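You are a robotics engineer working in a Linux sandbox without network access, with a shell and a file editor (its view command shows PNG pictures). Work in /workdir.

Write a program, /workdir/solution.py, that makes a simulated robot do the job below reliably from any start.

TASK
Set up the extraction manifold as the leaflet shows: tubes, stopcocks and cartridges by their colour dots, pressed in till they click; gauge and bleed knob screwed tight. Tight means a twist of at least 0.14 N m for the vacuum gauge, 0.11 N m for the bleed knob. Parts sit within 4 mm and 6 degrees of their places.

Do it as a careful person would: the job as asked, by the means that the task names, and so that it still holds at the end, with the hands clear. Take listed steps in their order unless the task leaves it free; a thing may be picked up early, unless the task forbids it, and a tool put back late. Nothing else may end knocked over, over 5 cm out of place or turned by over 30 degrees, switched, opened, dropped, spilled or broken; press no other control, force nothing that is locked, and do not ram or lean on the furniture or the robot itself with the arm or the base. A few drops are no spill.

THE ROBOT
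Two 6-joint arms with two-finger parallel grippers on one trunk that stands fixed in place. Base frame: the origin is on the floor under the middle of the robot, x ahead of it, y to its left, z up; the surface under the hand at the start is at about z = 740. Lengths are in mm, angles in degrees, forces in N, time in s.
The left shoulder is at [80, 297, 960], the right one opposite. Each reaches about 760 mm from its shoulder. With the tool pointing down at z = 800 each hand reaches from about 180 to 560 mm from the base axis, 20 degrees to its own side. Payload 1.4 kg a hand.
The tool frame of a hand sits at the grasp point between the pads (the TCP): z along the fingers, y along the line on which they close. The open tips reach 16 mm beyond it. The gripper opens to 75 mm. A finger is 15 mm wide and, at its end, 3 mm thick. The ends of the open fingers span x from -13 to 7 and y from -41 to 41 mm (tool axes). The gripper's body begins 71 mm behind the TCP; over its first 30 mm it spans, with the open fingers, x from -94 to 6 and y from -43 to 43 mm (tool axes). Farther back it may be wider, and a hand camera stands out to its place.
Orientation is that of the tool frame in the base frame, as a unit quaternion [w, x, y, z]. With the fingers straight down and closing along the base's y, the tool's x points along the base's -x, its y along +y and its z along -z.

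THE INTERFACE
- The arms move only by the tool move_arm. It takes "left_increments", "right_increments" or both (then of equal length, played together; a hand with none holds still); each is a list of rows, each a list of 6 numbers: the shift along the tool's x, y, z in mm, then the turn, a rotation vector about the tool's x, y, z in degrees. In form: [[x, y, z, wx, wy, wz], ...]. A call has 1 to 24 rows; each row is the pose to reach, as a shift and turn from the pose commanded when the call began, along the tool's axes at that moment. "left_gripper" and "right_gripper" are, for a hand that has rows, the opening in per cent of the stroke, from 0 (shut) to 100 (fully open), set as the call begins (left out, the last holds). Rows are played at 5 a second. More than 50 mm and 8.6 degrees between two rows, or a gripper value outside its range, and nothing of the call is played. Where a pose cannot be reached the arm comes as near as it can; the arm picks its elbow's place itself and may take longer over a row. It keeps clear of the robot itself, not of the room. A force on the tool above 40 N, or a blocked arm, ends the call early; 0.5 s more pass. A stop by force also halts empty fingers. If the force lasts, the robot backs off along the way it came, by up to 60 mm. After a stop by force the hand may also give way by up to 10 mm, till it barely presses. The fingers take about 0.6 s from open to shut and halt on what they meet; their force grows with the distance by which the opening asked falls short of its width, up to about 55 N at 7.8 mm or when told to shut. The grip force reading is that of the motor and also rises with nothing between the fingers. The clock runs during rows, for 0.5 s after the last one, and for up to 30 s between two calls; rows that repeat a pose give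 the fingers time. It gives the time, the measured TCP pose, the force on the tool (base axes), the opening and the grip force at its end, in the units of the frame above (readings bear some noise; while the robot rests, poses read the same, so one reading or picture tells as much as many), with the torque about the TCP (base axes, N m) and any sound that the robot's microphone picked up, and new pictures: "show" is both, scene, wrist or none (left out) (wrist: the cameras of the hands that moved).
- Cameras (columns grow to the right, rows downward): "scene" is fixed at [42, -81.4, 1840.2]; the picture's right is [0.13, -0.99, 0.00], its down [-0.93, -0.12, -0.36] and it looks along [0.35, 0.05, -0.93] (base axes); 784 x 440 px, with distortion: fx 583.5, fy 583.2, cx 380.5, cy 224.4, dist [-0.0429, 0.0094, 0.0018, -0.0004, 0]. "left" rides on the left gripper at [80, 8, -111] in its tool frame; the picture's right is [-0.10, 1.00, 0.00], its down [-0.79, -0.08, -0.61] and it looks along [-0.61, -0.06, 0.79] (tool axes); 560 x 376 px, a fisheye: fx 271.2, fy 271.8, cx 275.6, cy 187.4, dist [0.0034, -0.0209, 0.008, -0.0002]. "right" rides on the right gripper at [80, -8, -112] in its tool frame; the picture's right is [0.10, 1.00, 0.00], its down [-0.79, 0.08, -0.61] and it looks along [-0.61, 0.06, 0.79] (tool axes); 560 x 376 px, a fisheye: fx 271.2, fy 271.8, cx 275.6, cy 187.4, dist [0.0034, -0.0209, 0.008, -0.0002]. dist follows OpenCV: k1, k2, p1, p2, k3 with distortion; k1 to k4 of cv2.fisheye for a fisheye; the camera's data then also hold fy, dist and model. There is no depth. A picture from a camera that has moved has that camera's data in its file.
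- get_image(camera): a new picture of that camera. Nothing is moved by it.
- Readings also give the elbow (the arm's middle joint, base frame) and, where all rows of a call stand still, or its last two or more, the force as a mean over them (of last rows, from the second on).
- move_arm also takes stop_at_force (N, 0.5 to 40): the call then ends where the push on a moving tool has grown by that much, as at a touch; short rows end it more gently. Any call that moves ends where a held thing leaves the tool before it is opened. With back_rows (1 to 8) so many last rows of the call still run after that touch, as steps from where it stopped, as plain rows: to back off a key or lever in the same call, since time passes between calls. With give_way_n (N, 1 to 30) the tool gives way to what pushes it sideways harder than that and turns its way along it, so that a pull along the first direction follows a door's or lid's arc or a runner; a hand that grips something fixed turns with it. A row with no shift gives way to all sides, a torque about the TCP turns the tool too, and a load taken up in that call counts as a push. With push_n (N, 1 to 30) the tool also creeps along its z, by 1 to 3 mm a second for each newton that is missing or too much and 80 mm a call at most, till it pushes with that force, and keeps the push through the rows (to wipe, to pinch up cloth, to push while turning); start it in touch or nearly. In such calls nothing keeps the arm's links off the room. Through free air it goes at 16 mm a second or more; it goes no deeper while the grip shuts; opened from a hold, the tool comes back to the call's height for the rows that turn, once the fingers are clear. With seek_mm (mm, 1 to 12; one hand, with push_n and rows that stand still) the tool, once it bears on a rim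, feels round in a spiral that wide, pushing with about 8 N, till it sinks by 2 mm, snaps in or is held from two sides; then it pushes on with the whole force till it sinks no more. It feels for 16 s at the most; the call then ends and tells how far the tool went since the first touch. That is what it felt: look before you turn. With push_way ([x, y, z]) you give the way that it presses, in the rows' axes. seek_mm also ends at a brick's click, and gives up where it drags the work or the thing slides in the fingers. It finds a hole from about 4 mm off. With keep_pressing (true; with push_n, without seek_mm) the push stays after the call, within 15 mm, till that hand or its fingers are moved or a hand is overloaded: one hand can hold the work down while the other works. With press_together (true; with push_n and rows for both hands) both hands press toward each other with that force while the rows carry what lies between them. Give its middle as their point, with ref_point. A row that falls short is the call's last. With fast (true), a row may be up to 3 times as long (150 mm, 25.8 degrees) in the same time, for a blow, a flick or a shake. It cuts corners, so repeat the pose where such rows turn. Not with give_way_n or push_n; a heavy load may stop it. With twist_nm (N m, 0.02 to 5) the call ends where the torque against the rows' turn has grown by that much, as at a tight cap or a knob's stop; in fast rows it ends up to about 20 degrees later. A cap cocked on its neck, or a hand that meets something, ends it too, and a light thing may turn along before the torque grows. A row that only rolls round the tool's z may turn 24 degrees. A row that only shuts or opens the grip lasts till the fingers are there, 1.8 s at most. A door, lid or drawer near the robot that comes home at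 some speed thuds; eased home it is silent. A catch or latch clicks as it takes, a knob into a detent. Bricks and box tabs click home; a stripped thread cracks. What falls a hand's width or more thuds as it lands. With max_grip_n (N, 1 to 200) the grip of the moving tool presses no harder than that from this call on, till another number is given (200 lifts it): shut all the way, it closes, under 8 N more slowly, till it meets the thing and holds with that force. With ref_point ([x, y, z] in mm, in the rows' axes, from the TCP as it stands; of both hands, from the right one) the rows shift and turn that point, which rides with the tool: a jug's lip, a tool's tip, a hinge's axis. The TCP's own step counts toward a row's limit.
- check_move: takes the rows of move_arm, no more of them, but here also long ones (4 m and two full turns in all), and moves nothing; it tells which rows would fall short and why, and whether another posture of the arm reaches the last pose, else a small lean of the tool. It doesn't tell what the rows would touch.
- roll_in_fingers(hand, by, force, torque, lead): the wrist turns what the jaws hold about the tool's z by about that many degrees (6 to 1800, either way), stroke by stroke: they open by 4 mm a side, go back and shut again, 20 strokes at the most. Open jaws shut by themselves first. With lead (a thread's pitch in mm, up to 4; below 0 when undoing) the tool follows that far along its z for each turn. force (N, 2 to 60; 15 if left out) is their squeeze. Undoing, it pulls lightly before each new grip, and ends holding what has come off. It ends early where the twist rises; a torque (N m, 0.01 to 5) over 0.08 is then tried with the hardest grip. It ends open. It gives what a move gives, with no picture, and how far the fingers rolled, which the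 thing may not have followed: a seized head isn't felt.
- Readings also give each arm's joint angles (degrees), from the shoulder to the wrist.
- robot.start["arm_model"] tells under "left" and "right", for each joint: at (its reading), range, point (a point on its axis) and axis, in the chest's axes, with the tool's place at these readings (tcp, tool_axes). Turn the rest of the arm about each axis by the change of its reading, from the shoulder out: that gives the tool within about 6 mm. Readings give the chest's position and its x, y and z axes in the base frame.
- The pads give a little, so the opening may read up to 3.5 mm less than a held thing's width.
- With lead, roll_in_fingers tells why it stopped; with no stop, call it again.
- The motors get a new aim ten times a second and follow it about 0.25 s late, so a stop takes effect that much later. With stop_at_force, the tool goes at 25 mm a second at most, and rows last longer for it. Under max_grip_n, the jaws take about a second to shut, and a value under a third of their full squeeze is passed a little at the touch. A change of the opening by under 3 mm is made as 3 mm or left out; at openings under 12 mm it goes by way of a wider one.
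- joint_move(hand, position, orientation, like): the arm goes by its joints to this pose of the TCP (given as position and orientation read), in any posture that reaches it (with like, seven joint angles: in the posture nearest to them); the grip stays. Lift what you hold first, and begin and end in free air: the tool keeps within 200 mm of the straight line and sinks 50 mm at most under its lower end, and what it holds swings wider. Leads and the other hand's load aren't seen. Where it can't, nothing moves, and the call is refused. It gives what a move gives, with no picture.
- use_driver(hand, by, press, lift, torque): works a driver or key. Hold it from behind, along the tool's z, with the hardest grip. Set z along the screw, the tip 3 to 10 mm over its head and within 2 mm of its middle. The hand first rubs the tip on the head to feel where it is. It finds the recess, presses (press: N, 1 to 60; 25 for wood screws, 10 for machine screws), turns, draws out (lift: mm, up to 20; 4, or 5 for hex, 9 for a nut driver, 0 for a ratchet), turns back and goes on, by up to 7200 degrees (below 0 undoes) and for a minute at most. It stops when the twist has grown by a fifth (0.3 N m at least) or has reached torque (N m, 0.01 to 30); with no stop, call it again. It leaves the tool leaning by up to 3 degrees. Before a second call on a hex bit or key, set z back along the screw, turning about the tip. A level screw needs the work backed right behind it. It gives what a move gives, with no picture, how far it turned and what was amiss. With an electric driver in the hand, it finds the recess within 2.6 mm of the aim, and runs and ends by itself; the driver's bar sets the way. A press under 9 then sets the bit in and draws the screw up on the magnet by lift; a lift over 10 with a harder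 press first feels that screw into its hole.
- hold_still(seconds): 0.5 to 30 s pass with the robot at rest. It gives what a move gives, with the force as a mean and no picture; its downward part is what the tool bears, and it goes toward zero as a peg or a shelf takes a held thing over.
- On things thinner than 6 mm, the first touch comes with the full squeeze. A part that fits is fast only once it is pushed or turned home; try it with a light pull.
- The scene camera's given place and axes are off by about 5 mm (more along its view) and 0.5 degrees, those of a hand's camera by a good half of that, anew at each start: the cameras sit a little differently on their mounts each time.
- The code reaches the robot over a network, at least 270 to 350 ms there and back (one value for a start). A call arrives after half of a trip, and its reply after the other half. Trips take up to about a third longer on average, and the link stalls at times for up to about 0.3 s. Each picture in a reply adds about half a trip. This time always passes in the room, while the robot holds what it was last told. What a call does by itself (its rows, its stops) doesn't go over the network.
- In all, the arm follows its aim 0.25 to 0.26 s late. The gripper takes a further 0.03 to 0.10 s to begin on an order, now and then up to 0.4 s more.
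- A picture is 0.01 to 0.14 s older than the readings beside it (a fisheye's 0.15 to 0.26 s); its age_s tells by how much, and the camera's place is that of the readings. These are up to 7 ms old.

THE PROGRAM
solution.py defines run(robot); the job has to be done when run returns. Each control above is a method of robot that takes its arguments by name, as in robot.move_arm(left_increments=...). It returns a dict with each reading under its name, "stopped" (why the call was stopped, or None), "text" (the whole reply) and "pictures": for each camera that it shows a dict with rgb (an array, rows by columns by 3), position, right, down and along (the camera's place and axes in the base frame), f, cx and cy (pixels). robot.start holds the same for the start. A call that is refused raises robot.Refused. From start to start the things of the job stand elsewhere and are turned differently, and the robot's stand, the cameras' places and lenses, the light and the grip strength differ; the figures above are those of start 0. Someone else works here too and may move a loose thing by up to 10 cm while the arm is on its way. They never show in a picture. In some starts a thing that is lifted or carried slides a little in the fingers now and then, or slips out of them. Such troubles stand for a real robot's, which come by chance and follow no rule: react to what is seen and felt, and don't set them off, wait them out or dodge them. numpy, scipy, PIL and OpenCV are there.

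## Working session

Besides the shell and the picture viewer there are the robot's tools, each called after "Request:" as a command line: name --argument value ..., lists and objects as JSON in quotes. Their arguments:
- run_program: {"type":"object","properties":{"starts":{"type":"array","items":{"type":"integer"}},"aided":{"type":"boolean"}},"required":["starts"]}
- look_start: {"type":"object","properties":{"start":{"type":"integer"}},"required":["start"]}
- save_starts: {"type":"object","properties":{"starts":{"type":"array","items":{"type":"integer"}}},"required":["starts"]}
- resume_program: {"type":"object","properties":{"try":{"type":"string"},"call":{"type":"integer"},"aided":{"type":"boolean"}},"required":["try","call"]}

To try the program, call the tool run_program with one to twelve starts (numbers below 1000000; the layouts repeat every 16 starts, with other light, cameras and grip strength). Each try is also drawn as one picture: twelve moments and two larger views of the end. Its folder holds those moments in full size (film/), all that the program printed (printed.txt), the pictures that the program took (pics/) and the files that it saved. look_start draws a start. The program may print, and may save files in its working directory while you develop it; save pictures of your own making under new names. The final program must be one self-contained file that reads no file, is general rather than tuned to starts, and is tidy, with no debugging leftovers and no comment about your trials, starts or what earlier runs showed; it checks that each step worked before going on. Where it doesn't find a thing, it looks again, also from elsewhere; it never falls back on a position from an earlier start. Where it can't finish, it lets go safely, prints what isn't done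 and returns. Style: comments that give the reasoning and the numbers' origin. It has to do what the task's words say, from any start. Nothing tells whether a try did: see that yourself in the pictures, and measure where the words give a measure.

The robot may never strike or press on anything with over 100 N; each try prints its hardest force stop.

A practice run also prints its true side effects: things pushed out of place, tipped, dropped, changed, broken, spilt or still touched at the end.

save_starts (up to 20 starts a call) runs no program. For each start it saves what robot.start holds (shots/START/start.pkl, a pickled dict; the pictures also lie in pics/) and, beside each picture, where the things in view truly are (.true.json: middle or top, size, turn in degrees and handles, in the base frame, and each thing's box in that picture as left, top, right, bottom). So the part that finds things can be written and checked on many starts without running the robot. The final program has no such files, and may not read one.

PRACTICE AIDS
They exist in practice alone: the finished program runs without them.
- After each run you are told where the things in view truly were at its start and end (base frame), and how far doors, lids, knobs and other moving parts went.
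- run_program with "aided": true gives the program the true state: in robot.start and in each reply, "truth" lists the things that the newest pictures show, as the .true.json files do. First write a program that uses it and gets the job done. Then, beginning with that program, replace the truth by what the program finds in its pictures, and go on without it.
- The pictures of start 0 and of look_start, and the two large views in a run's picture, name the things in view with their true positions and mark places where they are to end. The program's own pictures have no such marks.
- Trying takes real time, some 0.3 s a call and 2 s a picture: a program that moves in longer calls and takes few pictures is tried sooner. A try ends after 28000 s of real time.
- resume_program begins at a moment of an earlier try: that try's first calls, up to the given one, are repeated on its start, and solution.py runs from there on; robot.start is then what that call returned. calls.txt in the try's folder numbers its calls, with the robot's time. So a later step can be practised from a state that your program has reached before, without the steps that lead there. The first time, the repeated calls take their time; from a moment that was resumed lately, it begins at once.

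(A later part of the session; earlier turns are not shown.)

```bash
cd /workdir; cat src/j_job.py
```

```text
# ---------------------------------------------------------------- the job

# Valve parts: how deep they drop before the thread takes, how deep they end, the pitch, and a
# grip that slips at about 0.35 N m. So the fingers act as a torque wrench, at twice what is asked.
THREADS = {'gauge': (4.5, 8.5, 1.25, 24), 'knob': (0, 6.5, 1.1, 26)}
# The rise of the twist, over what the joints' friction takes, that counts as tight.
TIGHT = 0.17


class Job(Handler):
    """The steps of the leaflet."""

    def __init__(self, robot):
        super().__init__(robot)
        self.reasons = {}

    def fit(self, thing, seat, place, depth):
        def goals():
            there = thing.seat is seat and not thing.astray and apart(thing.pose, seat.pose @ pose(place))[0] < 10
            return [] if there else [Site(self.world, thing, seat, pose(place), depth)]

        self.bring(thing, goals)

    def fit_valve(self, thing):
        tank, depth = self.world.tank, THREADS[thing.kind][0]
        place = *VALVE_HOLES[thing.kind], BLOCK_TOP - depth
        self.fit(thing, tank, place, depth)
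        for _ in range(3):
            self.screw(thing)
            if thing.done:
                return
            self.put(thing.holder, Site(self.world, thing, tank, pose(place), depth))
        raise Trouble(f'the thread of the {thing.name} does not take')

    def screw(self, thing):
        """Turn a valve part clockwise, stroke by stroke, till the fingers slip on it.

        After the first turn it gets a light pull; if the thread has not taken, it stays in the hand.
        """
        world, (first, last, pitch, squeeze) = self.world, THREADS[thing.kind]
        hole = pose((*VALVE_HOLES[thing.kind], BLOCK_TOP))
        hand, frame_, angle = best_stroke(Site(world, thing, world.tank, raised(hole, -last)))
        arm, width = self.arms[hand], ROUND_GRIPS[thing.kind][0]
        angles, opening = np.linspace(0, angle, int(angle / 7.5) + 2), width + 2 * SLACK
        thing.pose = world.tank.pose @ raised(hole, -first)
        self.approach(arm, Site(world, thing, world.tank, raised(hole, -first)), frame_, opening)

        def at(angle_, depth):
            return world.tank.pose @ raised(hole, -min(depth, last)) @ spun(2, -angle_) @ frame_

        twists = [0.0] * 3
        for turned in range(0, round(360 * ((last - first) / pitch + 4)), angle):
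            # In the first turn the hand runs ahead of the thread, which presses the part into it.
            depth, lead = first + pitch * turned / 360, pitch / 360 + (turned < 360) / angle
            arm.follow([at(a, depth + lead * a) for a in angles[1:]], 0.5, True, opening=0, max_grip_n=squeeze)
            twists.append(arm.torque[2])
            if abs(arm.gap - width) > PAD_GIVE:
                arm.grip(opening)
                thing.astray = True
                raise Trouble(f'the {thing.name} is no longer in its hole')
            if turned < 360 <= turned + angle and not self.holds_fast(arm):
                arm.take(thing, inverse(frame_), width, width)
                arm.withdraw()
                return
            arm.follow([at(a, depth + pitch * angle / 360) for a in angles[-2::-1]], 0, True, opening=opening)
            limit = np.clip(np.median(twists), 0, 0.08) + TIGHT
            if min(twists[-3:]) > limit:
                thing.pose, thing.depth, thing.done = world.tank.pose @ raised(hole, -last), last, True
                arm.withdraw()
                return
            # Past the thread's length, a weak twist means that the fingers slip too soon.
            if turned > 360 * (last - first) / pitch and twists[-1] <= limit:
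                squeeze = min(1.1 * squeeze, 45)
        raise Impasse(f'the {thing.name} does not get tight')

    def holds_fast(self, arm):
        start = arm.place()
        arm.line(raised(start, 9), 1.5, stop_at_force=7)
        if (arm.place() - start)[2, 3] > 5.5:
            return False
        arm.line(start, 2, trust=0)
        return True

    def fit_into_tank(self, thing, height):
        """The rack and the lid: a picture has to show them in place."""
        tank = self.world.tank
        self.fit(thing, tank, (0, 0, height), TANK_RIM - height)
        arm = min(self.arms.values(), key=lambda some: apart(some.place(), tank.pose)[0])
        for skip in range(3):
            if thing in self.match(self.look_at(apply(tank.pose, (0, 0, 140)), skip) if skip else arm.view())[1]:
                if max(apart(thing.pose, raised(tank.pose, height))) < 4:
                    thing.done = True
                    return
        raise Trouble(f'the {thing.name} does not sit right')

    def fit_tube(self, tube):
        self.fit(tube, self.world.rack, (PORTS[tube.colour], 0, 4), RACK_TOP - 4)
        tube.done = True

    def stand_up(self, part):
        """A lying part goes into the tray first, while the lid is not yet in the way."""
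        with contextlib.suppress(Trouble):
            self.bring(part, lambda: [] if part.seat else free_holes(self.world, part))

    def fit_on_lid(self, part):
        """Stopcocks and the plug go 7 mm into the lid, cartridges 8 mm into the stopcocks."""
        lid, x = self.world.lid, PORTS[part.colour or 'grey']
        height, depth = (LID_TOP + 20, 8) if part.kind == 'cartridge' else (LID_TOP - 7, 7)
        if part.kind == 'cartridge' and not any(t.kind == 'stopcock' and t.colour == part.colour for t in self.world.riders(lid)):
            raise Impasse(f'the {part.name} has no stopcock to go on')
        if part.seat is lid:
            self.press_again(part)
        else:
            self.fit(part, lid, (x, 0, height), depth)
        if not part.done:
            raise Trouble(f'the {part.name} was not heard to click')

    def press_again(self, part):
        """Press a part that stands in its socket, with the grip that suits that place best."""
        site = Site(self.world, part, part.seat, inverse(part.seat.pose) @ part.pose, part.depth)
        cost, hand, number = transfer(site, site)
        if np.isinf(cost):
            raise Impasse(f'no hand gets at the {part.name}')
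        arm, frame_ = self.arms[hand], site.table.frame[number]
        self.seize(arm, site, number)
        self.click_home(arm, site, trusting=True)
        self.release(arm, site, frame_ @ arm.hold)

    def attempt(self, step, things):
        """Do a step for each of the things; one that fails is tried again after the others."""
        for _ in range(3):
            for thing in things:
                if not thing.done:
                    try:
                        step(thing)
                    except Trouble as trouble:
                        self.reasons[thing] = trouble
        return all(thing.done for thing in things)

    def assemble(self):
        world = self.world
        # From the far port to the near one, so that nothing is carried over parts that stand already.
        tubes, cartridges, stopcocks = (sorted(world.parts[kind], key=lambda t: -PORTS[t.colour]) for kind in TRAY_ROWS)
        self.attempt(self.fit_valve, [world.gauge, world.knob])
        if self.attempt(lambda rack: self.fit_into_tank(rack, TANK_FLOOR), [world.rack]) and self.attempt(self.fit_tube, tubes):
            for cartridge in cartridges:
                self.stand_up(cartridge)
            if self.attempt(lambda lid: self.fit_into_tank(lid, LID_HEIGHT), [world.lid]):
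                self.attempt(self.fit_on_lid, [world.plug] + stopcocks)
                self.attempt(self.fit_on_lid, cartridges)

    def finish(self):
        """Empty hands, out of the way, and a word on what is left."""
        for arm in self.arms.values():
            with contextlib.suppress(Trouble):
                arm.withdraw()
                if arm.load:
                    self.set_down(arm)
                self.travel(arm, PARKED)
        world = self.world
        for thing in world.things:
            if not thing.done and thing not in (world.tank, world.tray, world.stand, world.leaflet):
                print(f'Not done: the {thing.name} ({self.reasons.get(thing, "an earlier step failed")}).')


def run(robot):
    job = Job(robot)
    try:
        job.survey()
        job.assemble()
    except Trouble as trouble:
        print(f'Stopped: {trouble}.')
    job.finish()
```

```bash
cd /workdir; cat src/f_plan.py
```

```text
# ---------------------------------------------------------------- planning grips

# Round parts: the width between the pads, the width to open for, and places to hold them: the
# height in the part, how far beyond the TCP it lies (the tips end at 16), and a cost.
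ROUND_GRIPS = {'tube': (16, 16, ((90, 7, 0), (93, 9, 1), (70, 5, 2), (88, 11, 3), (50, 11, 4))),
               'cartridge': (15.6, 21, ((45, 6, 0), (36, 8, 1), (70, 4, 4), (45, 11, 3), (58, 11, 4), (25, 11, 4),
                                        (45, 13, 6), (68, 13, 7))),
               'stopcock': (12, 12, ((29, 7, 0), (31, 11, 3))), 'plug': (11.4, 11.4, ((20, 9, 0), (21, 12, 3))),
               'gauge': (42, 42, ((30, 4, 0), (30, 9, 1), (37, 4, 2), (34, 11, 3))),
               'knob': (26, 26, ((22, 8, 0), (25, 9, 1), (22, 11, 2), (18, 11, 3)))}
# The fingers open by twice the hand's usual miss on each side, at the least.
SLACK = 3.0
# Costs rank plans by their risk: an easy carry has about 7, and a stop on the way adds this much.
STOPOVER = 12.0


@functools.cache
def grips(kind):
    """All grips on a kind of thing, each with the tool's pose in the thing's frame.

    Grips that end in the same hold share their key: those that differ by a spin of a round thing,
    and those that are tilted against the lid's bar, which squares itself to the pads.
    """
    if kind == 'rack':
        rows = [(azimuth, lean, 0, 0, 97, 4, width, width + 8, 8 * (width > 6) + abs(lean - 15) / 30)
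                for azimuth, width in ((90, 6), (270, 6), (0, 30), (180, 30)) for lean in range(-60, 76, 5)]
    elif kind == 'lid':
        rows = [(azimuth, lean, tilt, x, 32 + tip_drop(lean, 9) + 0.28 * abs(tilt), 9, 24, 34 - abs(tilt) / 2.5,
                 (x / 12) ** 2 + abs(lean) / 15 + abs(tilt))
                for azimuth in (0, 180) for lean in range(-20, 56, 5) for x in (0, -12, 12, -24, 24) for tilt in (0, -7, 7, -14, 14)]
    else:
        width, span, places = ROUND_GRIPS[kind]
        # A stopcock has ten flats, and turns in the fingers unless two of them meet the pads.
        azimuths = range(0, 360, 9 if kind == 'stopcock' else 10)
        rows = [(azimuth, lean, tilt, 0, height, beyond, width, span + abs(tilt) / 3,
                 cost + min(abs(lean - 20) / 15, 4) + abs(tilt) / 4 + 3 * (kind == 'stopcock' and azimuth % 36 > 0))
                for lean in range(-180, 180, 5) for height, beyond, cost in places
                for tilt in (range(-30, 31, 10) if kind in VALVE_HOLES and abs(lean) < 75 else (0, -13, 13)[:1 + 2 * (beyond > 12)])
                for azimuth in azimuths]
    azimuth, lean, tilt, x, height, beyond, width, span, cost = np.array(rows, float).T
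    axes = turn(2, azimuth) @ turn(0, tilt) @ turn(1, 180 - lean)
    key = np.arange(len(rows)) // (36 if kind in SPINNING else 5 if kind == 'lid' else 1)
    return SimpleNamespace(frame=pose(np.column_stack([x, 0 * x, height]), axes) @ pose(np.outer(-beyond, EZ)),
                           lean=lean, tilt=tilt, height=height, width=width, span=span, cost=cost, key=key)


def tip_drop(lean, beyond):
    """How far the tips' lowest corner is under a point on the tool's axis."""
    return 7.5 * abs(np.sin(np.radians(lean))) + (16 - beyond) * np.cos(np.radians(lean))


def clearance(hand, joints, gap, solids, load=None, within=25.0):
    """How far the arm, and the balls of its load in the tool's frame, are from the solids."""
    frames = links(hand, joints)
    parts = [(frames[6], part) for part in (*hand_balls(hand, round(gap)), load) if part is not None]
    for T, part in parts + [(frames[k], part) for k, part in ARM_BALLS.items()]:
        gaps = solids.distance(apply(T, part[:, :3]), max(within, 0) + part[:, 3].max() + 1)
        within = min(within, (gaps - part[:, 3]).min())
    return within


def rough_clearance(hand, poses, gaps, solids):
    """The same for many tool poses at once, from the hand's corners alone."""
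    corners = [(7.5, 2.7, 16), (-7, 2.7, 16), (7.5, 13, -24), (-39, 13, -24), (-23, 6.5, -4), (-58, 26, -47), (7.5, 26, -47)]
    fixed = [(x, y, z, 3) for x in (-94, -44, 6) for y in (-43, 0, 43) for z in (-62, -92) if x == -94 or y and z == -62]
    fixed = np.array(fixed + [(-OFFSET, 0, -180, 38), (84, -8 * SIDE[hand], -117, 26)])
    fingers = corners + np.outer(gaps / 2, EY)[:, None]
    points = np.concatenate([fingers, fingers * (1, -1, 1), np.tile(fixed[:, :3], (len(poses), 1, 1))], 1)
    points = points @ poses[:, :3, :3].transpose(0, 2, 1) + poses[:, None, :3, 3]
    radii = np.r_[np.zeros(2 * len(corners)), fixed[:, 3]]
    return np.min([(solids.distance(points[:, some].reshape(-1, 3), 8 + radii[some].max()).reshape(len(poses), -1)
                    - radii[some]).min(1) for some in (radii < 5, radii > 5)], 0).clip(max=8)


def strain(joints):
    """A cost for postures near the joints' ends or with the elbow nearly straight."""
    twisted = np.abs(joints[..., 5]) + np.abs(joints[..., 4] - 90)
    return 4 * (np.maximum(0, 1 - leeway(joints) / 20) ** 2).sum(-1) + twisted / 60


def tightness(room):
    return 20 / (np.maximum(room, -1.9) + 2)


class Site:
    """A pose in which a thing is taken or put, and the grips that a hand can use there.

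    The pose is given in the frame of the seat, if there is one; the thing sits `depth` deep in it.
    """

    def __init__(self, world, thing, seat, local, depth=0.0):
        self.thing, self.seat, self.local, self.depth = thing, seat, local, depth
        self.at, self.lift = self.place(), max(depth + 15, 30)
        self.others, self.own = world.obstacles([thing]), Solids(thing.solids(self.at))
        self.table, self.bad_luck, self.guesses, self.checked = grips(thing.kind), world.bad_luck, {}, {}

    def place(self):
        return self.local if self.seat is None else self.seat.pose @ self.local

    def hover(self, frame):
        """The height over a grip from which the tips are well above the thing."""
        return max(self.lift, self.own.high[:, 2].max() + 14 - apply(self.at @ frame, (0, 0, 16))[2])

    def awkward(self, poses):
        return 8 * np.abs(poses[..., 2, 1]) + self.bad_luck(poses)

    def guess(self, hand):
        """A hopeful cost of each grip, from the joints and the hand's corners."""
        if hand not in self.guesses:
            _, slope, rise = (self.at[2, :3] @ self.table.frame[:, :3, :3]).T
            may_tilt = self.thing.kind != 'lid' or self.at[2, 2] < 0.997
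            some = np.flatnonzero((rise < -0.25) & (np.abs(slope) < 0.52) & (may_tilt | (self.table.tilt == 0)))
            poses = self.at @ self.table.frame[some]
            low, high = posture(hand, poses), posture(hand, raised(poses, self.lift))
            able = np.minimum(leeway(low), leeway(high)).min(1) > 3
            some, costs = some[able], np.full(len(slope), np.inf)
            if len(some):
                room = rough_clearance(hand, poses[able], self.table.span[some] + 2 * SLACK, self.others)
                costs[some] = (np.where(room > 0.8, tightness(room), np.inf) + strain(low[able]) + strain(high[able]) / 2
                               + self.awkward(poses[able]) + self.table.cost[some] / 2)
            self.guesses[hand] = costs.reshape(self.table.key[-1] + 1, -1)
        return self.guesses[hand]

    def cost(self, hand, frame, gap, least=0.8):
        """The cost of the open hand's way straight down to a grip; endless if it has less room than asked."""
        heights = [height for height in (0, 8, 18, 30, 50, 75, 100) if height < self.hover(frame) - 4]
        way = posture(hand, pose(np.outer(heights + [self.hover(frame)], EZ)) @ self.at @ frame)
        room = 8.0 if leeway(way).min() > 1.5 + least else -np.inf
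        for joints in way:
            if room < least or clearance(hand, joints, gap, self.own, within=2) < least:
                return np.inf
            room = clearance(hand, joints, gap, self.others, within=room)
        cost = tightness(room) + strain(way[0]) + strain(way[-1]) / 2 + self.awkward(self.at @ frame)
        if self.seat is None:
            eye = apply(links(hand, way[-1])[6], camera_place(hand))
            cost += 3 * screened((self.own.low.min(0) + self.own.high.max(0))[None] / 2, eye, self.others, -2, 25)[0]
        return cost if room >= least else np.inf

    def best(self, hand, key):
        """The cost and number of the best grip with this key."""
        if (hand, key) not in self.checked:
            guesses, best = self.guess(hand)[key], (np.inf, 0)
            for k in np.argsort(guesses)[:8]:
                if guesses[k] < best[0] - 0.5:
                    number = key * len(guesses) + k
                    cost = self.cost(hand, self.table.frame[number], self.table.span[number] + 2 * SLACK)
                    best = min(best, (cost + self.table.cost[number] / 2, number))
            self.checked[hand, key] = best
        return self.checked[hand, key]

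    def opening(self, hand, frame, span):
        """As wide as the fingers can open here without coming much nearer to anything."""
        narrow = self.cost(hand, frame, span + 2 * SLACK, -1.5)
        wider = [span + 2 * slack for slack in (8, 6, 4.5)]
        return next((gap for gap in wider if self.cost(hand, frame, gap, -1.5) < narrow + 0.7), span + 2 * SLACK)

    def spin_for(self, hand, hold, span):
        """The cost and the spin of the best way to put the thing here as it now lies in the hand."""
        spins = spun(2, np.arange(0, 360 if self.thing.kind in SPINNING else 1, 5.0))
        poses = self.at @ spins @ inverse(hold)
        joints, gap, best = posture(hand, poses), span + 2 * SLACK, (np.inf, 0)
        guesses = (tightness(rough_clearance(hand, poses, np.full(len(poses), gap), self.others)) + 1.5 * strain(joints)
                   + self.awkward(poses) + np.where(leeway(joints).min(1) > 0, 0, np.inf))
        for k in np.argsort(guesses):
            if guesses[k] < best[0] - 0.3:
                best = min(best, (self.cost(hand, spins[k] @ inverse(hold), gap, -1.5), k))
        return best[0], spins[best[1]]


def transfer(start, end):
    """The best way to carry a thing from one site to another in one grip: cost, hand, grip's number."""
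    guesses = np.array([start.guess(hand).min(1) + end.guess(hand).min(1) for hand in HANDS])
    best = np.inf, HANDS[0], 0
    for count, cell in enumerate(np.argsort(guesses, axis=None)[:120]):
        # The longer the search has gone on, the more a grip must promise to be worth a check.
        if guesses.flat[cell] >= best[0] - count / 8:
            break
        hand, key = HANDS[cell // guesses.shape[1]], cell % guesses.shape[1]
        cost, number = start.best(hand, key)
        if cost < best[0]:
            best = min(best, (cost + end.best(hand, key)[0], hand, number))
    return best


def best_stroke(site):
    """The grip from which a hand turns a valve part farthest: hand, tool's pose in the part, angle."""
    table, ranked = site.table, []
    usable = (table.lean % 10 == 0) & (np.abs(table.lean - 15) < 50) & (table.tilt == 0)
    for hand, key in itertools.product(HANDS, np.unique(table.key[usable & np.isin(table.height, (25, 30))])):
        costs, frames = site.guess(hand)[key].copy(), table.frame[table.key == key]
        gap = table.span[table.key == key][0] + 2 * SLACK
        for k in np.flatnonzero(np.isfinite(costs)):
            if clearance(hand, posture(hand, site.at @ frames[k]), gap, site.others, within=5) < 3.5:
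                costs[k] = np.inf
        for k in np.flatnonzero(np.isfinite(costs)):
            worst = np.maximum.accumulate(costs[k - np.arange(15)])
            # Gripping and letting go take as long as turning by 60 degrees and back.
            merits = 100 * np.arange(15) / (np.arange(15) + 6) - 1.5 * worst - 20 * frames[k][2, 0] ** 2
            ranked.append((merits.max(), hand, frames[k], gap, 10 * merits.argmax()))
    for _, hand, frame_, gap, angle in sorted(ranked, key=lambda entry: -entry[0]):
        if angle >= 20 and np.isfinite(site.cost(hand, frame_, gap)):
            return hand, frame_, angle
    raise Trouble(f'no hand can turn the {site.thing.name}')


# ---------------------------------------------------------------- planning ways

# All joints but the first, with the hand drawn in and high over everything on the bench.
TUCKED = (5, 100, 55, 90, 0)


def cheapest_chain(costs, true_cost, rounds):
    """The cheapest chain from node 0 to node 1. The costs are hopes: only promising legs are checked."""
    checked = set()
    for _ in range(rounds):
        before = dijkstra(costs, indices=1, return_predecessors=True)[1]
        if before[0] < 0:
            break
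        chain = [0]
        while chain[-1] != 1:
            chain.append(before[chain[-1]])
        fresh = [leg for leg in zip(chain, chain[1:]) if leg not in checked]
        if not fresh:
            return chain
        for leg in fresh:
            checked.add(leg)
            costs[leg] = costs[leg[::-1]] = true_cost(*leg)
            if np.isinf(costs[leg]):
                break
    return None


def bench_room(world, thing):
    """A function that tells how far points of the bench are from other things and from its edges."""
    cells = np.stack(np.meshgrid(np.arange(*AREA[0], 4.0), np.arange(*AREA[1], 4.0), BENCH, indexing='ij'), -1)[:, :, 0]
    solids = Solids([s for t in world.placed([thing]) for s in t.solids()])
    room = np.min([solids.distance(cells.reshape(-1, 3) + height * EZ, 70) for height in (5, 25)], 0)
    # The bench is known to reach a little beyond where things stood on it.
    inside = np.minimum(cells[..., :2] - world.borders[0], world.borders[1] - cells[..., :2]).min(-1)
    room = np.minimum(room.reshape(cells.shape[:2]), np.minimum(inside + 40, cells[..., 0] - 195))

    def lookup(points):
        index = np.clip(np.rint((points[..., :2] - cells[0, 0, :2]) / 4).astype(int), 0, np.array(room.shape) - 1)
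        return room[index[..., 0], index[..., 1]]

    return lookup


def footprint(thing, at):
    points = skin(thing.solids(at))[:, :2]
    return points[np.unique(np.rint(points / 12), axis=0, return_index=True)[1]]


def free_holes(world, thing):
    """Sites in the holes of the tray, and for a tube of the rack, in which nothing stands."""
    rows = {'tube': ('tube', 'cartridge'), 'cartridge': ('tube', 'cartridge'), 'stopcock': ('stopcock',), 'plug': ('stopcock',)}
    holes = [(world.tray, (x, *TRAY_ROWS[row][:2]), TRAY_TOP) for row in rows.get(thing.kind, ())
             for x in TRAY_X[:5 + (row == 'stopcock')]]
    holes += [(world.rack, (x, 0, 4), RACK_TOP) for x in PORTS.values() if thing.kind == 'tube']
    taken = np.array([t.pose[:3, 3] for t in world.placed()])
    return [Site(world, thing, seat, spun(2, angle, place), rim - place[2]) for seat, place, rim in holes
            if np.linalg.norm(taken - apply(seat.pose, place), axis=1).min() > 10
            for angle in ([0] if thing.kind in SPINNING else range(0, 360, 90))]


def free_spots(world, thing):
    """Sites on the open bench: handy for the one arm, for the other, for both, and near the thing."""
    room, sites = bench_room(world, thing), []
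    spots = np.stack(np.meshgrid(np.arange(220, 600, 15.0), np.arange(-600, 600, 15.0), BENCH), -1).reshape(-1, 3)
    awkward = [np.abs(np.linalg.norm((spots - shoulder(hand))[:, :2], axis=1) - 360) for hand in HANDS]
    wishes = awkward + [2 * np.maximum(*awkward), np.minimum(*awkward) + np.linalg.norm(spots - thing.pose[:3, 3], axis=1)]
    for rest in RESTS.get(thing.kind, [pose()])[:2]:
        for angle in [0] if thing.kind in SPINNING and rest[2, 2] > 0.9 else range(0, 360, 30):
            free = room(spots[:, None, :2] + footprint(thing, spun(2, angle) @ rest)).min(1)
            for k in {np.argmin(wish + np.abs(spots[:, 1]) / 10 + 3000 / np.maximum(free, 0.1)) for wish in wishes}:
                if free[k] > 12:
                    sites.append(Site(world, thing, None, spun(2, angle, spots[k]) @ rest))
    return sites


def route(world, start, goals):
    """The first leg of the best chain of carries to one of the goals: hand, grip's number, site."""
    legs = {}

    def true_cost(a, b):
        if b != 1 and (a, b) not in legs:
            legs[a, b] = transfer(sites[a], sites[b])
        return 1 if b == 1 else legs[a, b][0] + STOPOVER

    # Node 1 stands for all goals. Stopovers are only looked at if no single carry is good enough.
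    for stopovers in (False, True):
        sites = [start, start] + goals
        if stopovers:
            sites += free_holes(world, start.thing) + (free_spots(world, start.thing) if start.seat is None else [])
        guesses = np.array([np.concatenate([site.guess(hand).min(1) for hand in HANDS]) for site in sites])
        costs = np.array([(guesses + row).min(1) for row in guesses]) + STOPOVER
        costs[1] = costs[:, 1] = [1 if site in goals else np.inf for site in sites]
        chain = cheapest_chain(costs, true_cost, 40)
        if chain and (stopovers or legs[0, chain[1]][0] < STOPOVER + 10):
            return *legs[0, chain[1]][1:], sites[chain[1]]
    return None


def drag_grips():
    """Ways to pull the lid along the bench: the tool's pose in the lid, whether it hooks, a cost."""
    for azimuth, x, lean, tilt in itertools.product((0, 180), (0, -45, 45, -95, 95), range(-20, 51, 10), (0, -12, 12)):
        axes = turn(2, azimuth) @ turn(0, tilt) @ turn(1, 180 - lean)
        place = x, 0, 31.5 + tip_drop(lean, 9) + 0.28 * abs(tilt)
        yield pose(place, axes) @ pose((0, 0, -9)), False, abs(x) / 30 + abs(lean) / 15 + abs(tilt) / 2
    # Open fingers hook behind the bar with the corners on the camera's side, which reaches farthest.
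    for azimuth, x, lean in itertools.product((90, -90), (0, -20, 20), range(0, 56, 5)):
        corner = x, np.sign(azimuth) * (17 + 9 * np.tan(np.radians(lean))), 33
        yield tool_pose(corner, azimuth, lean) @ pose((-7.5, 0, -16)), True, 1 + abs(x) / 10 + (lean / 16) ** 2


def best_drag(world, site):
    """A straight pull that brings the lid nearest to easy reach: hand, tool's pose in it, hook, shift."""
    room, foot = bench_room(world, site.thing), footprint(site.thing, site.at)
    least = min(10, room(foot).min() - 3)
    grid = np.stack(np.meshgrid(*[np.arange(-30, 31)] * 2, 0, indexing='ij'), -1)[:, :, 0]
    shifts = 10 * grid @ site.at[:3, :3].T
    free = room(shifts[:, :, None, :2] + foot).min(2) > least
    radius = np.min([np.linalg.norm((site.at[:3, 3] + shifts - shoulder(hand))[..., :2], axis=2) for hand in HANDS], 0)
    # What is left to do from each place; a place that only leads on to a good one counts as good too.
    left = np.where(free, np.maximum(radius - 420, 0), np.inf)
    for _ in range(40):
        left = np.where(free, np.minimum(left, minimum_filter(left, 3) + 2), np.inf)
    rays = np.arange(1, 26)[:, None] * spokes(24)[:, None]
    cells = tuple(np.rint(rays[..., k] + 30).astype(int) for k in (0, 1))
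    shifts, gains, ranked = 10 * rays @ site.at[:3, :3].T, left[30, 30] - left[cells], []
    for hand, (frame_, hook, cost) in itertools.product(HANDS, drag_grips()):
        gap = 60 if hook else 32
        if leeway(posture(hand, site.at @ frame_)).min() > 3 and np.isfinite(site.cost(hand, frame_, gap, 0.5)):
            joints = posture(hand, pose(shifts) @ site.at @ frame_)
            able = free[cells] & (leeway(joints).min(2) > 3)
            if hook:
                able &= unit(rays) @ unit(frame_[:3, 0] * (1, 1, 0)) > 0.95
            # A pull that misses the lid's middle tends to turn it.
            lever = np.abs(np.cross(frame_[:3, 3], unit(rays))[..., 2])
            merits = np.where(np.logical_and.accumulate(able, 1), gains, -np.inf)
            for ray, k in enumerate(merits.argmax(1)):
                if merits[ray, k] > 10:
                    ranked.append((merits[ray, k] - 5 * cost - lever[ray, k] / 3, hand, frame_, hook, gap, shifts[ray, k]))
    for _, hand, frame_, hook, gap, shift in sorted(ranked, key=lambda entry: -entry[0]):
        way = posture(hand, pose(np.outer(np.linspace(0, 1, 12), shift)) @ site.at @ frame_)
        if all(clearance(hand, joints, gap, site.others, within=4) > 3 for joints in way):
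            return hand, frame_, hook, shift
    return None


def sweep(hand, start, end):
    """About how far the hand's outermost points go, and how far it turns, between two postures."""
    tools = [links(hand, start + (end - start) * share)[6] for share in np.linspace(0, 1, 5)]
    corners = np.array([apply(T, [(0, 0, 16), (100, 0, -120), (-90, 0, -70)]) for T in tools])
    return (4 * np.linalg.norm(np.diff(corners, axis=0), axis=2).max(),
            4 * max(apart(A, B)[1] for A, B in zip(tools, tools[1:])))


def harm_of_a_fall(world, thing, hold):
    """A function of tool poses: how bad it is if the thing falls there. Worst is high up or over the tank."""
    large = [t for t in world.placed([world.leaflet]) if t.kind not in RESTS or t.seat]
    T, half, _ = block((-118, 118), (-45, 45), (0, TANK_RIM))
    solids = Solids(FURNITURE[:2] + [s for t in large for s in t.solids()] + [(world.tank.pose @ T, half, 0)])
    cells = np.moveaxis(np.mgrid[0:1000:8, -1000:1000:8], 0, -1)
    heights = maximum_filter(solids.top(cells) - BENCH, 7 if thing.kind in RESTS else 3)
    own = Solids(thing.solids(pose()))
    corners = apply(hold, list(itertools.product(*zip(own.low.min(0), own.high.max(0)))))

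    def harm(poses):
        points = corners @ np.swapaxes(poses[..., :3, :3], -1, -2) + poses[..., None, :3, 3]
        index = np.clip(np.rint((points[..., :2] - cells[0, 0]) / 8).astype(int), 0, np.array(heights.shape) - 1)
        return 1.5 * ((points[..., 2].min(-1) - BENCH) / 100) ** 2 + heights[index[..., 0], index[..., 1]].max(-1) / 25

    return harm


def find_way(hand, start, end, gap, solids, opening=None, load=None, harm=None):
    """Postures that lead from one to the other in straight joint moves, clear of the solids.

    The shortest chain through a few postures above both ends is tried; a leg that comes too near
    to something is struck out. The margin shrinks toward the ends, to what they have themselves.
    The fingers take their new opening as the last leg begins. A load goes low over the open bench
    where it can, as a person would carry glassware.
    """
    def room(joints, gaps):
        return min(clearance(hand, joints, some, solids, load, 50) for some in gaps)

    def spare(joints, gaps):
        place = links(hand, joints)[6][:3, 3]
        return room(joints, gaps) - min(margin, *[own - 1 + growth * np.linalg.norm(place - T[:3, 3]) for T, own in ends])

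    def true_cost(a, b):
        length, share = sweep(hand, vias[a], vias[b])[0] + 1, 0.0
        while share < 1:
            gaps = [gap] if b != 1 or opening is None else [opening] + [gap] * bool(share * length < 60)
            free = spare(vias[a] + (vias[b] - vias[a]) * share, gaps)
            if free < 0:
                return np.inf
            share += max(free, 5) / length
        return costs[a, b]

    ends = [(links(hand, joints)[6], room(joints, [some])) for joints, some in ((start, gap), (end, opening or gap))]
    high, low = [np.r_[joints[0], TUCKED] for joints in (start, end)], []
    for (T, _), height, back in itertools.product(ends, (35, 70, 120, 180, 250), (0, 0.6, 1.5)):
        inward = unit((shoulder(hand) - T[:3, 3]) * (1, 1, 0))
        high.append(posture(hand, pose(height * (EZ + back * inward)) @ T))
    lowest, highest = sorted(T[2, 3] + 15 for T, _ in ends)
    for share, level, radius in itertools.product((0, 0.5, 1), (lowest, highest + 10), (80, 170)) if harm else ():
        T = links(hand, start + (end - start) * share)[6]
        low += list(posture(hand, pose(radius * spokes(8, share) + (level - T[2, 3]) * EZ) @ T))
    random = np.random.default_rng(0)
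    for nodes, margin, growth, extra in [(high + low, 22, 0.12, 0)] * bool(low) + [(high, 22, 0.12, 0), (high, 12, 0.12, 1), (high, 5, 0.02, 2)]:
        vias = np.vstack([nodes] + [nodes + random.normal(0, (6, 6, 6, 15, 15, 25), np.shape(nodes)) for _ in range(extra)])
        vias = np.vstack([start, end] + [via for via in np.clip(vias, LIMITS[:, 0] + 4, LIMITS[:, 1] - 4) if spare(via, [gap]) > 0])
        costs = np.linalg.norm((vias[:, None] - vias) * (8, 8, 7, 4, 3, 2), axis=2) + 30
        if harm:
            poses = links(hand, np.moveaxis(np.linspace(vias[:, None], vias[None], 9), -1, 0))[6]
            harms = harm(poses)
            costs += 100 + (np.linalg.norm(np.diff(poses[..., :3, 3], axis=0), axis=-1) * (harms[1:] + harms[:-1]) / 2).sum(0)
        chain = cheapest_chain(costs, true_cost, 400)
        if chain:
            return vias[chain]
    raise Trouble('there is no free way for the arm')
```

```bash
cd /workdir; cat src/h_scout.py
```

```text
# ---------------------------------------------------------------- finding things

# The large things, and how well each tells the camera's pose.
LANDMARKS = {'tank': 1.0, 'tray': 1.0, 'rack': 1.0, 'lid': 1.2, 'stand': 0.3, 'leaflet': 0.2}
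# The merit that a thing in good view reaches and that other things taken for it do not.
CONVINCING = dict(tank=110, tray=150, rack=105, lid=135, stand=68, leaflet=52,
                  gauge=34, knob=18, cartridge=18, tube=18, stopcock=12, plug=12)
# The survey: rings round the shoulder (radius, lean) and the first joint's angles on each. At 990
# the hand is over all but the leaflet, which stands beyond the outer ring.
TOUR = ((210, 0, (-45, 5, 55)), (310, 5, (45, 15, -15, -45)), (400, 22, (-25, 5, 35)))
PARKED = np.array([-50, *TUCKED])


class Sighting:
    """A place at which a view seems to show a thing."""

    def __init__(self, thing, view, fit, start):
        self.view, self.fit, self.start = view, fit, start
        self.share, self.count = fit.last['share'], fit.last['count']
        # An edge that is found counts for it, one that is missing a little less against it.
        self.merit = self.count * (1.6 - 0.6 / self.share)
        self.pose = nudged(start, fit.change(1))
        self.middle = apply(self.pose, thing.edges[:, POINT].mean(0))
        # The valve parts are nearly as round as balls; it is the brass stem that tells how they lie.
        if thing.kind in VALVE_HOLES:
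            stem = apply(inverse(view.camera()) @ self.pose, np.outer((2, 5.5, 9), EZ))
            self.merit += 5 * fit.picture.is_colour(fit.picture.project(stem), 'yellow').sum()
        # Between two poses of one thing, missing edges weigh more; and one askew has more freedom to fit.
        self.rank = self.merit * self.share ** 2 * (1 if thing.rests(start) else 0.75)


class Scout:
    """Moves the arms through free air and keeps the world up to date from their pictures."""

    def __init__(self, robot):
        self.world = World()
        self.belief = Belief(self.world)
        self.arms = {hand: Arm(robot, hand, self.belief) for hand in HANDS}

    def offer(self, fit, edges, at, spread, screens, least):
        origin = pose(at[:3, 3])
        return fit.add(moved(inverse(origin) @ at, edges), origin, spread, screens=screens, least=least)

    def match(self, view, focus=()):
        """Fit the known things to a view and learn from it. Gives the fit and the things seen."""
        world, belief, hand = self.world, self.belief, view.arm.hand
        belief.arrive(hand, view.joints)
        picture, tool, camera = view.picture(), view.tool(), inverse(view.camera())
        fit = Fit(picture, tool, view.arm.mount, 1.3 * belief.spread(hand, view.joints))
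        screens = world.screens(more=view.load.solids(tool @ view.hold, False) if view.load else ())
        shown = {}
        for thing in world.placed():
            points = apply(camera @ thing.pose, thing.edges[:, POINT])
            if thing.seat is None and (thing in focus or thing.kind not in RESTS):
                shown[thing] = (picture.shows(points) & (np.linalg.norm(points, axis=1) < 600)).mean()
        seen = {}
        # Large things in full view come first: they are hard to mistake, and narrow the search.
        for thing in sorted(shown, key=lambda t: -shown[t] * LANDMARKS.get(t.kind, 0)):
            if shown[thing] > 0.2:
                belief.loosen(thing, np.array([0.2, 0.2, 0, 0, 0, 0.1]) * (thing is not world.tank))
                spread = 1.3 * belief.spread(thing) + (0.4, 0.4, 0.2, 0.1, 0.1, 0.3)
                # The gauge's steel mirrors the bench, so half of its outline may not show.
                least = 0.43 if thing is world.gauge else 0.58
                number = self.offer(fit, world.edges(thing, focus), thing.pose, spread, screens, least)
                if number:
                    seen[thing], thing.missed = number, 0
                elif thing.kind in LANDMARKS and fit.last['share'] < 0.4 and fit.last['shown'] > 0.7 * CONVINCING[thing.kind]:
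                    thing.missed += 1
        if seen:
            belief.learn(hand, view.joints, fit, seen)
        if view.load:
            self.match_load(view, picture)
        return fit, seen

    def match_load(self, view, picture):
        """See how a thing lies in the hand: between flat pads it can slide, swing about the closing line and roll.

        A large slide is only believed if it explains the picture clearly better than a small one.
        """
        arm, thing, grasp, best, least = view.arm, view.load, view.arm.grasp, None, 0
        pads = spun(1, heading(grasp[[2, 0], 2]), (0, 0, 8))
        edges, roll = moved(inverse(pads) @ grasp, thing.edges), 8 if thing.kind == 'stopcock' else 0.7
        # Anything may lie behind a held thing, so its pale parts can as well be the darker side of an edge.
        edges[edges[:, TINT].min(1) > 0, EITHER] = 1
        screens = self.world.screens(more=thing.solids(view.tool() @ grasp, False))
        # A thing that was gripped askew may or may not have squared itself to the pads.
        askew = 1 + 35 * abs(grasp[1, 2])
        for spread in ((1.2, 0.5, 0.7, askew, 2.5, roll), (4, 0.5, 4, askew, 8, roll)):
            fit = Fit(picture, view.tool(), arm.mount, [0] * 6)
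            if fit.add(edges, pads, spread, True, screens, 0.4, view.gap) and fit.last['count'] > least:
                best, arm.hold = fit, fit.pose(1) @ inverse(pads) @ grasp
                arm.grasp = arm.hold if least else grasp
            least = 1.25 * fit.last['count'] + 4
        return best

    def sight(self, view, thing, start):
        """Match a thing near a pose in one view. Gives a sighting, or None."""
        world, fit = self.world, Fit(view.picture(), view.tool(), view.arm.mount, [0.1] * 3 + [0.01] * 3)
        # What the camera's pose may be off by shows as a thing that floats or leans.
        doubt = self.belief.spread(view.arm.hand, view.joints) + 3 * (not thing.rests(start))
        spread = [4, 4, 2 + doubt[:3].max(), *[0.5 + doubt[3:].max()] * 2, 8 if thing.kind in RESTS else 2.5]
        screens = world.screens([thing] + world.riders(thing), thing.solids(start, False))
        return self.offer(fit, world.edges(thing), start, spread, screens, 0.38) and Sighting(thing, view, fit, start)

    def scan(self, view, thing, area=AREA):
        """Search a view for a thing. Gives sightings, the best first."""
        world, picture, camera = self.world, view.picture(), view.camera()
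        taken = Solids([s for t in world.placed([thing] + world.riders(thing)) for s in t.solids(clear=t is not world.tank)])
        edges, ground, starts = world.edges(thing), world.ground(area, thing), []
        dotted = thing in (world.rack, world.lid)
        for rest in RESTS.get(thing.kind, [pose()]):
            if thing.kind in RESTS:
                headings = [0] if abs(rest[2, 2]) > 0.9 else range(0, 360, 9)
            else:
                headings = range(-135, -45, 2) if thing is world.leaflet else range(0, 360, 4)
            starts += candidates(picture, camera, edges, thing.marks()[::1 + dotted], rest, ground, taken, headings)
        if dotted and thing.astray:
            starts += candidates_askew(picture, camera, edges, thing.marks())
        sightings = [self.sight(view, thing, start) for start in starts]
        return sorted(filter(None, sightings), key=lambda sighting: -sighting.rank)

    def accept(self, thing, sighting):
        view, flat = sighting.view, thing.rests(sighting.start)
        self.world.put(thing, sighting.start)
        thing.seat, thing.astray = None, False
        self.belief.loosen(thing, (40, 40, 0.3, 0.1, 0.1, 10) if flat else (40, 40, 10, 5, 5, 10), kept=0)
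        self.belief.arrive(view.arm.hand, view.joints)
        self.belief.learn(view.arm.hand, view.joints, sighting.fit, {thing: 1})
        thing.depth = 0.0 if flat else self.world.sunk(thing)

    def settle(self, thing, site, spin):
        """Note that a thing now stands at a site. The rack and the lid have play in the tank, so they stay their own."""
        self.world.put(thing, site.place() @ spin)
        thing.seat, thing.depth, thing.astray = None if thing.kind in LANDMARKS else site.seat, site.depth, False
        self.belief.loosen(thing, (1.2, 1.2, 1, 0.1, 0.1, 0.4) if site.seat else (3, 3, 0.3, 0.1, 0.1, 3), kept=0)

    def travel(self, arm, end, opening=None):
        """Move an arm to a posture or a pose, after the other one has got out of the way."""
        for other in self.arms.values():
            if other is not arm and np.abs(other.joints - PARKED).max() > 10 and end is not PARKED:
                self.travel(other, PARKED)
        end = posture(arm.hand, end) if end.ndim == 2 else end
        opening = None if arm.load else opening
        load = (skin(arm.load.solids(arm.hold)), harm_of_a_fall(self.world, arm.load, arm.hold)) if arm.load else ()
        way = find_way(arm.hand, posture(arm.hand, arm.place()), end, arm.gap, self.world.obstacles(), opening, *load)
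        arm.refuge = 0.0
        for k, joints in enumerate(way[1:], 2):
            arm.swing(joints, opening=opening if k == len(way) else None)
        arm.refuge = arm.place()[2, 3]

    def tour(self, move):
        """Pictures of the whole bench from both hands."""
        views = []
        for arm in (self.arms['right'], self.arms['left']):
            for radius, lean, swings in TOUR:
                for swing in swings:
                    joints = posture(arm.hand, tool_pose(shoulder(arm.hand) + (radius, 0, 30), 0, lean))
                    move(arm, np.r_[swing, joints[1:]], opening=STROKE)
                    views.append(arm.view())
            move(arm, PARKED)
        return views

    def look_at(self, point, skip=0):
        """Point a hand at a spot from close by; `skip` passes over the views that were best."""
        options, solids, screens = [], self.world.obstacles(more=self.world.fallen()), self.world.screens()
        glass = Solids(self.world.tank.solids() if self.world.tank.pose is not None else [])
        for hand, aside, lean, distance in itertools.product(HANDS, range(-90, 91, 30), (0, 20, 40), (100, 150, 220)):
            T = tool_pose(point, heading(point - shoulder(hand)) + aside, lean) @ pose((0, 0, -distance))
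            joints, eye = posture(hand, T), apply(T, self.arms[hand].mount[:3, 3])
            if leeway(joints).min() > 5 and clearance(hand, joints, STROKE, solids) > 20:
                hidden = [screened(point[None], eye, some, 0, 25)[0] for some in (screens, glass)]
                options.append((strain(joints) + distance / 25 + abs(lean - 25) / 15 + 20 * hidden[0] + 3 * hidden[1], hand, T))
        chosen = []
        for _, hand, T in sorted(options, key=lambda option: option[0]):
            if all(apart(T, other)[1] > 45 for _, other in chosen):
                chosen.append((hand, T))
        if len(chosen) <= skip:
            raise Trouble('no hand can look there')
        hand, T = chosen[skip]
        self.travel(self.arms[hand], T, STROKE)
        return self.arms[hand].view()

    def inspect(self, thing, point, radius):
        """Look for a thing round a spot from close by, and take it into the world if it is there.

        From one side a small thing can look the same in two poses, so unless one pose stands out,
        there are more views and each pose is judged by all of them.
        """
        area = [(max(middle - radius, low), min(middle + radius, high)) for middle, (low, high) in zip(point, AREA)]
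        point = np.array([*point[:2], BENCH + (20 if thing.kind in RESTS else 80)])
        views, starts, need = [], [], CONVINCING[thing.kind]
        for skip in range(4 if thing.astray else 3):
            try:
                views.append(self.look_at(point, skip))
            except Trouble:
                continue
            self.match(views[-1])
            starts += [sighting.start for sighting in self.scan(views[-1], thing, area)[:4]]
            rows = [list(filter(None, (self.sight(view, thing, start) for view in views))) for start in starts]
            rows = [(sum(s.rank for s in row), sum(s.merit for s in row), max(row, key=lambda s: s.rank)) for row in rows if row]
            rank, merit, best = max(rows, key=lambda row: row[0], default=(0, 0, None))
            if merit > need / 2:
                point = best.middle
                plain = best.share > 0.78 and all(other < 0.6 * rank or max(apart(s.pose, best.pose)) < 20 for other, _, s in rows)
                if merit > (1 if plain else 1.4) * need and (plain or len(views) > 1):
                    self.accept(thing, best)
                    for view in views:
                        self.match(view, [thing])
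                    return True
            elif skip and not thing.astray:
                break
        return False

    def search(self, thing, views):
        """Find a thing in the views of a tour: whatever looks like it gets a closer look."""
        doubtful, tried = [], []

        def holds(sighting):
            if any(np.linalg.norm(sighting.middle - other) < 25 for other in tried):
                return False
            tried.append(sighting.middle)
            return self.inspect(thing, sighting.middle, 50 if thing.kind in RESTS else 170)

        def support(sighting):
            return sum(s.merit ** 2 for s in doubtful if np.linalg.norm(s.middle - sighting.middle) < 12)

        for view in views:
            for sighting in self.scan(view, thing)[:2]:
                if sighting.merit >= 0.8 * CONVINCING[thing.kind] and sighting.share > 0.75 and holds(sighting):
                    return
                doubtful.append(sighting)
        if not any(len(tried) < 8 and holds(sighting) for sighting in sorted(doubtful, key=support, reverse=True)):
            raise Trouble(f'the {thing.name} is not to be seen')

    def confirm(self, arm, thing):
        """Check from the hand's picture that a thing, or the tray that it stands in, has not been moved."""
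        loose = thing if thing.seat is None else thing.seat
        seen = self.match(arm.view(), [thing])[1]
        if not (loose in seen or loose is self.world.tank or loose.depth or loose.vouched):
            before, loose.astray = loose.pose, True
            self.relocate(loose)
            # Found at the same place, it is only hard to see from here.
            loose.vouched = apart(before, loose.pose)[0] < 6
            raise Trouble(f'the {loose.name} was not seen where it had been')

    def stands_in(self, site):
        """Whether a picture shows the site's thing standing there."""
        thing = site.thing
        fit = self.match(self.look_at(site.own.high.max(0) * EZ + site.at[:3, 3] * (1, 1, 0)))[0]
        screens = self.world.screens(more=thing.solids(site.place(), False))
        return bool(self.offer(fit, thing.edges, site.place(), (1, 1, 2, 2, 2, 2), screens, 0.6))

    def relocate(self, thing, sites=()):
        """Find a thing again: in a hole that it may have dropped into, near its last place, or anywhere."""
        middle = apply(thing.pose, thing.edges[:, POINT].mean(0))
        for arm in self.arms.values():
            arm.withdraw()
        for site in sites:
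            if site.seat and np.hypot(*(thing.pose - site.at)[:2, 3]) < 15 and self.stands_in(site):
                self.settle(thing, site, pose())
                return
        if not self.inspect(thing, middle, 140 if thing.kind in RESTS else 250):
            views = self.tour(self.travel)
            for view in views:
                self.match(view)
            self.search(thing, views)

    def catch_up(self):
        """Find large things again that two pictures in a row should have shown: someone may have moved them."""
        for thing in self.world.placed():
            if thing.missed > 1 and not thing.depth and thing is not self.world.leaflet:
                self.inspect(thing, thing.pose[:3, 3], 250)
                # If it is only hard to see, this is not to happen after every other picture.
                thing.missed = -6

    def read_tray(self, views):
        """Tell by their bands' colours which parts stand in which holes of the tray."""
        world = self.world
        holes = [(kind, world.tray.pose @ pose((x, y, z))) for kind, (y, z, _) in TRAY_ROWS.items() for x in TRAY_X]
        screens = world.screens(more=[s for kind, T in holes for s in Thing(kind).solids(T)])
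        votes, counts = np.zeros((len(holes), len(COLOURS))), np.full(len(holes), 1e-6)
        for view in views:
            picture, camera = view.picture(), view.camera()
            for k, (kind, T) in enumerate(holes):
                radius, low, high = BANDS[kind]
                toward = heading(camera[:3, 3] - T[:3, 3])
                band = np.array([T[:3, 3] + turn(2, toward + side) @ (radius, 0, z)
                                 for side in (-35, 0, 35) for z in np.linspace(low + 2, high - 2, 4)])
                seen = apply(inverse(camera), band[~screened(band, camera[:3, 3], screens)])
                seen = seen[picture.shows(seen) & (np.linalg.norm(seen, axis=1) < 450)]
                votes[k] += [picture.is_colour(picture.project(seen), colour).sum() for colour in COLOURS]
                counts[k] += len(seen)
        shares = votes / counts[:, None]
        for row, kind in enumerate(TRAY_ROWS):
            table = shares[6 * row:6 * row + 6].T
            for part, colour, hole in zip(world.parts[kind], *linear_sum_assignment(-table)):
                part.paint(COLOURS[colour])
                if table[colour, hole] > 0.3:
                    part.pose, part.seat = holes[6 * row + hole][1], world.tray
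        world.plug.pose, world.plug.seat = holes[12 + shares[12:].max(1).argmin()][1], world.tray
        for part in world.riders(world.tray):
            part.depth = TRAY_TOP - (part.pose - world.tray.pose)[2, 3]
        world.stocked = True

    def survey(self):
        world = self.world
        self.arms['left'].swing(PARKED)
        views = self.tour(lambda arm, joints, **options: arm.swing(joints, **options))
        for arm in self.arms.values():
            arm.calibrate([view for view in views if view.arm is arm])
        large, best = [getattr(world, kind) for kind in LANDMARKS], {}
        for view in views:
            self.match(view)
            for thing in large:
                for sighting in self.scan(view, thing)[:1] if thing.pose is None else ():
                    if sighting.merit >= CONVINCING[thing.kind] and sighting.share > 0.8:
                        self.accept(thing, sighting)
                    elif thing not in best or sighting.merit > best[thing].merit:
                        best[thing] = sighting
        if world.leaflet.pose is None and world.leaflet in best:
            self.accept(world.leaflet, best[world.leaflet])
        for view in views:
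            self.match(view)
        for thing in large:
            if thing.pose is None:
                self.search(thing, views)
        close = self.look_at(apply(world.tray.pose, (0, -10, 100)))
        self.match(close)
        self.read_tray(views + [close])
        for thing in world.things:
            if thing.pose is None:
                self.search(thing, views)
        world.mark_borders()
```

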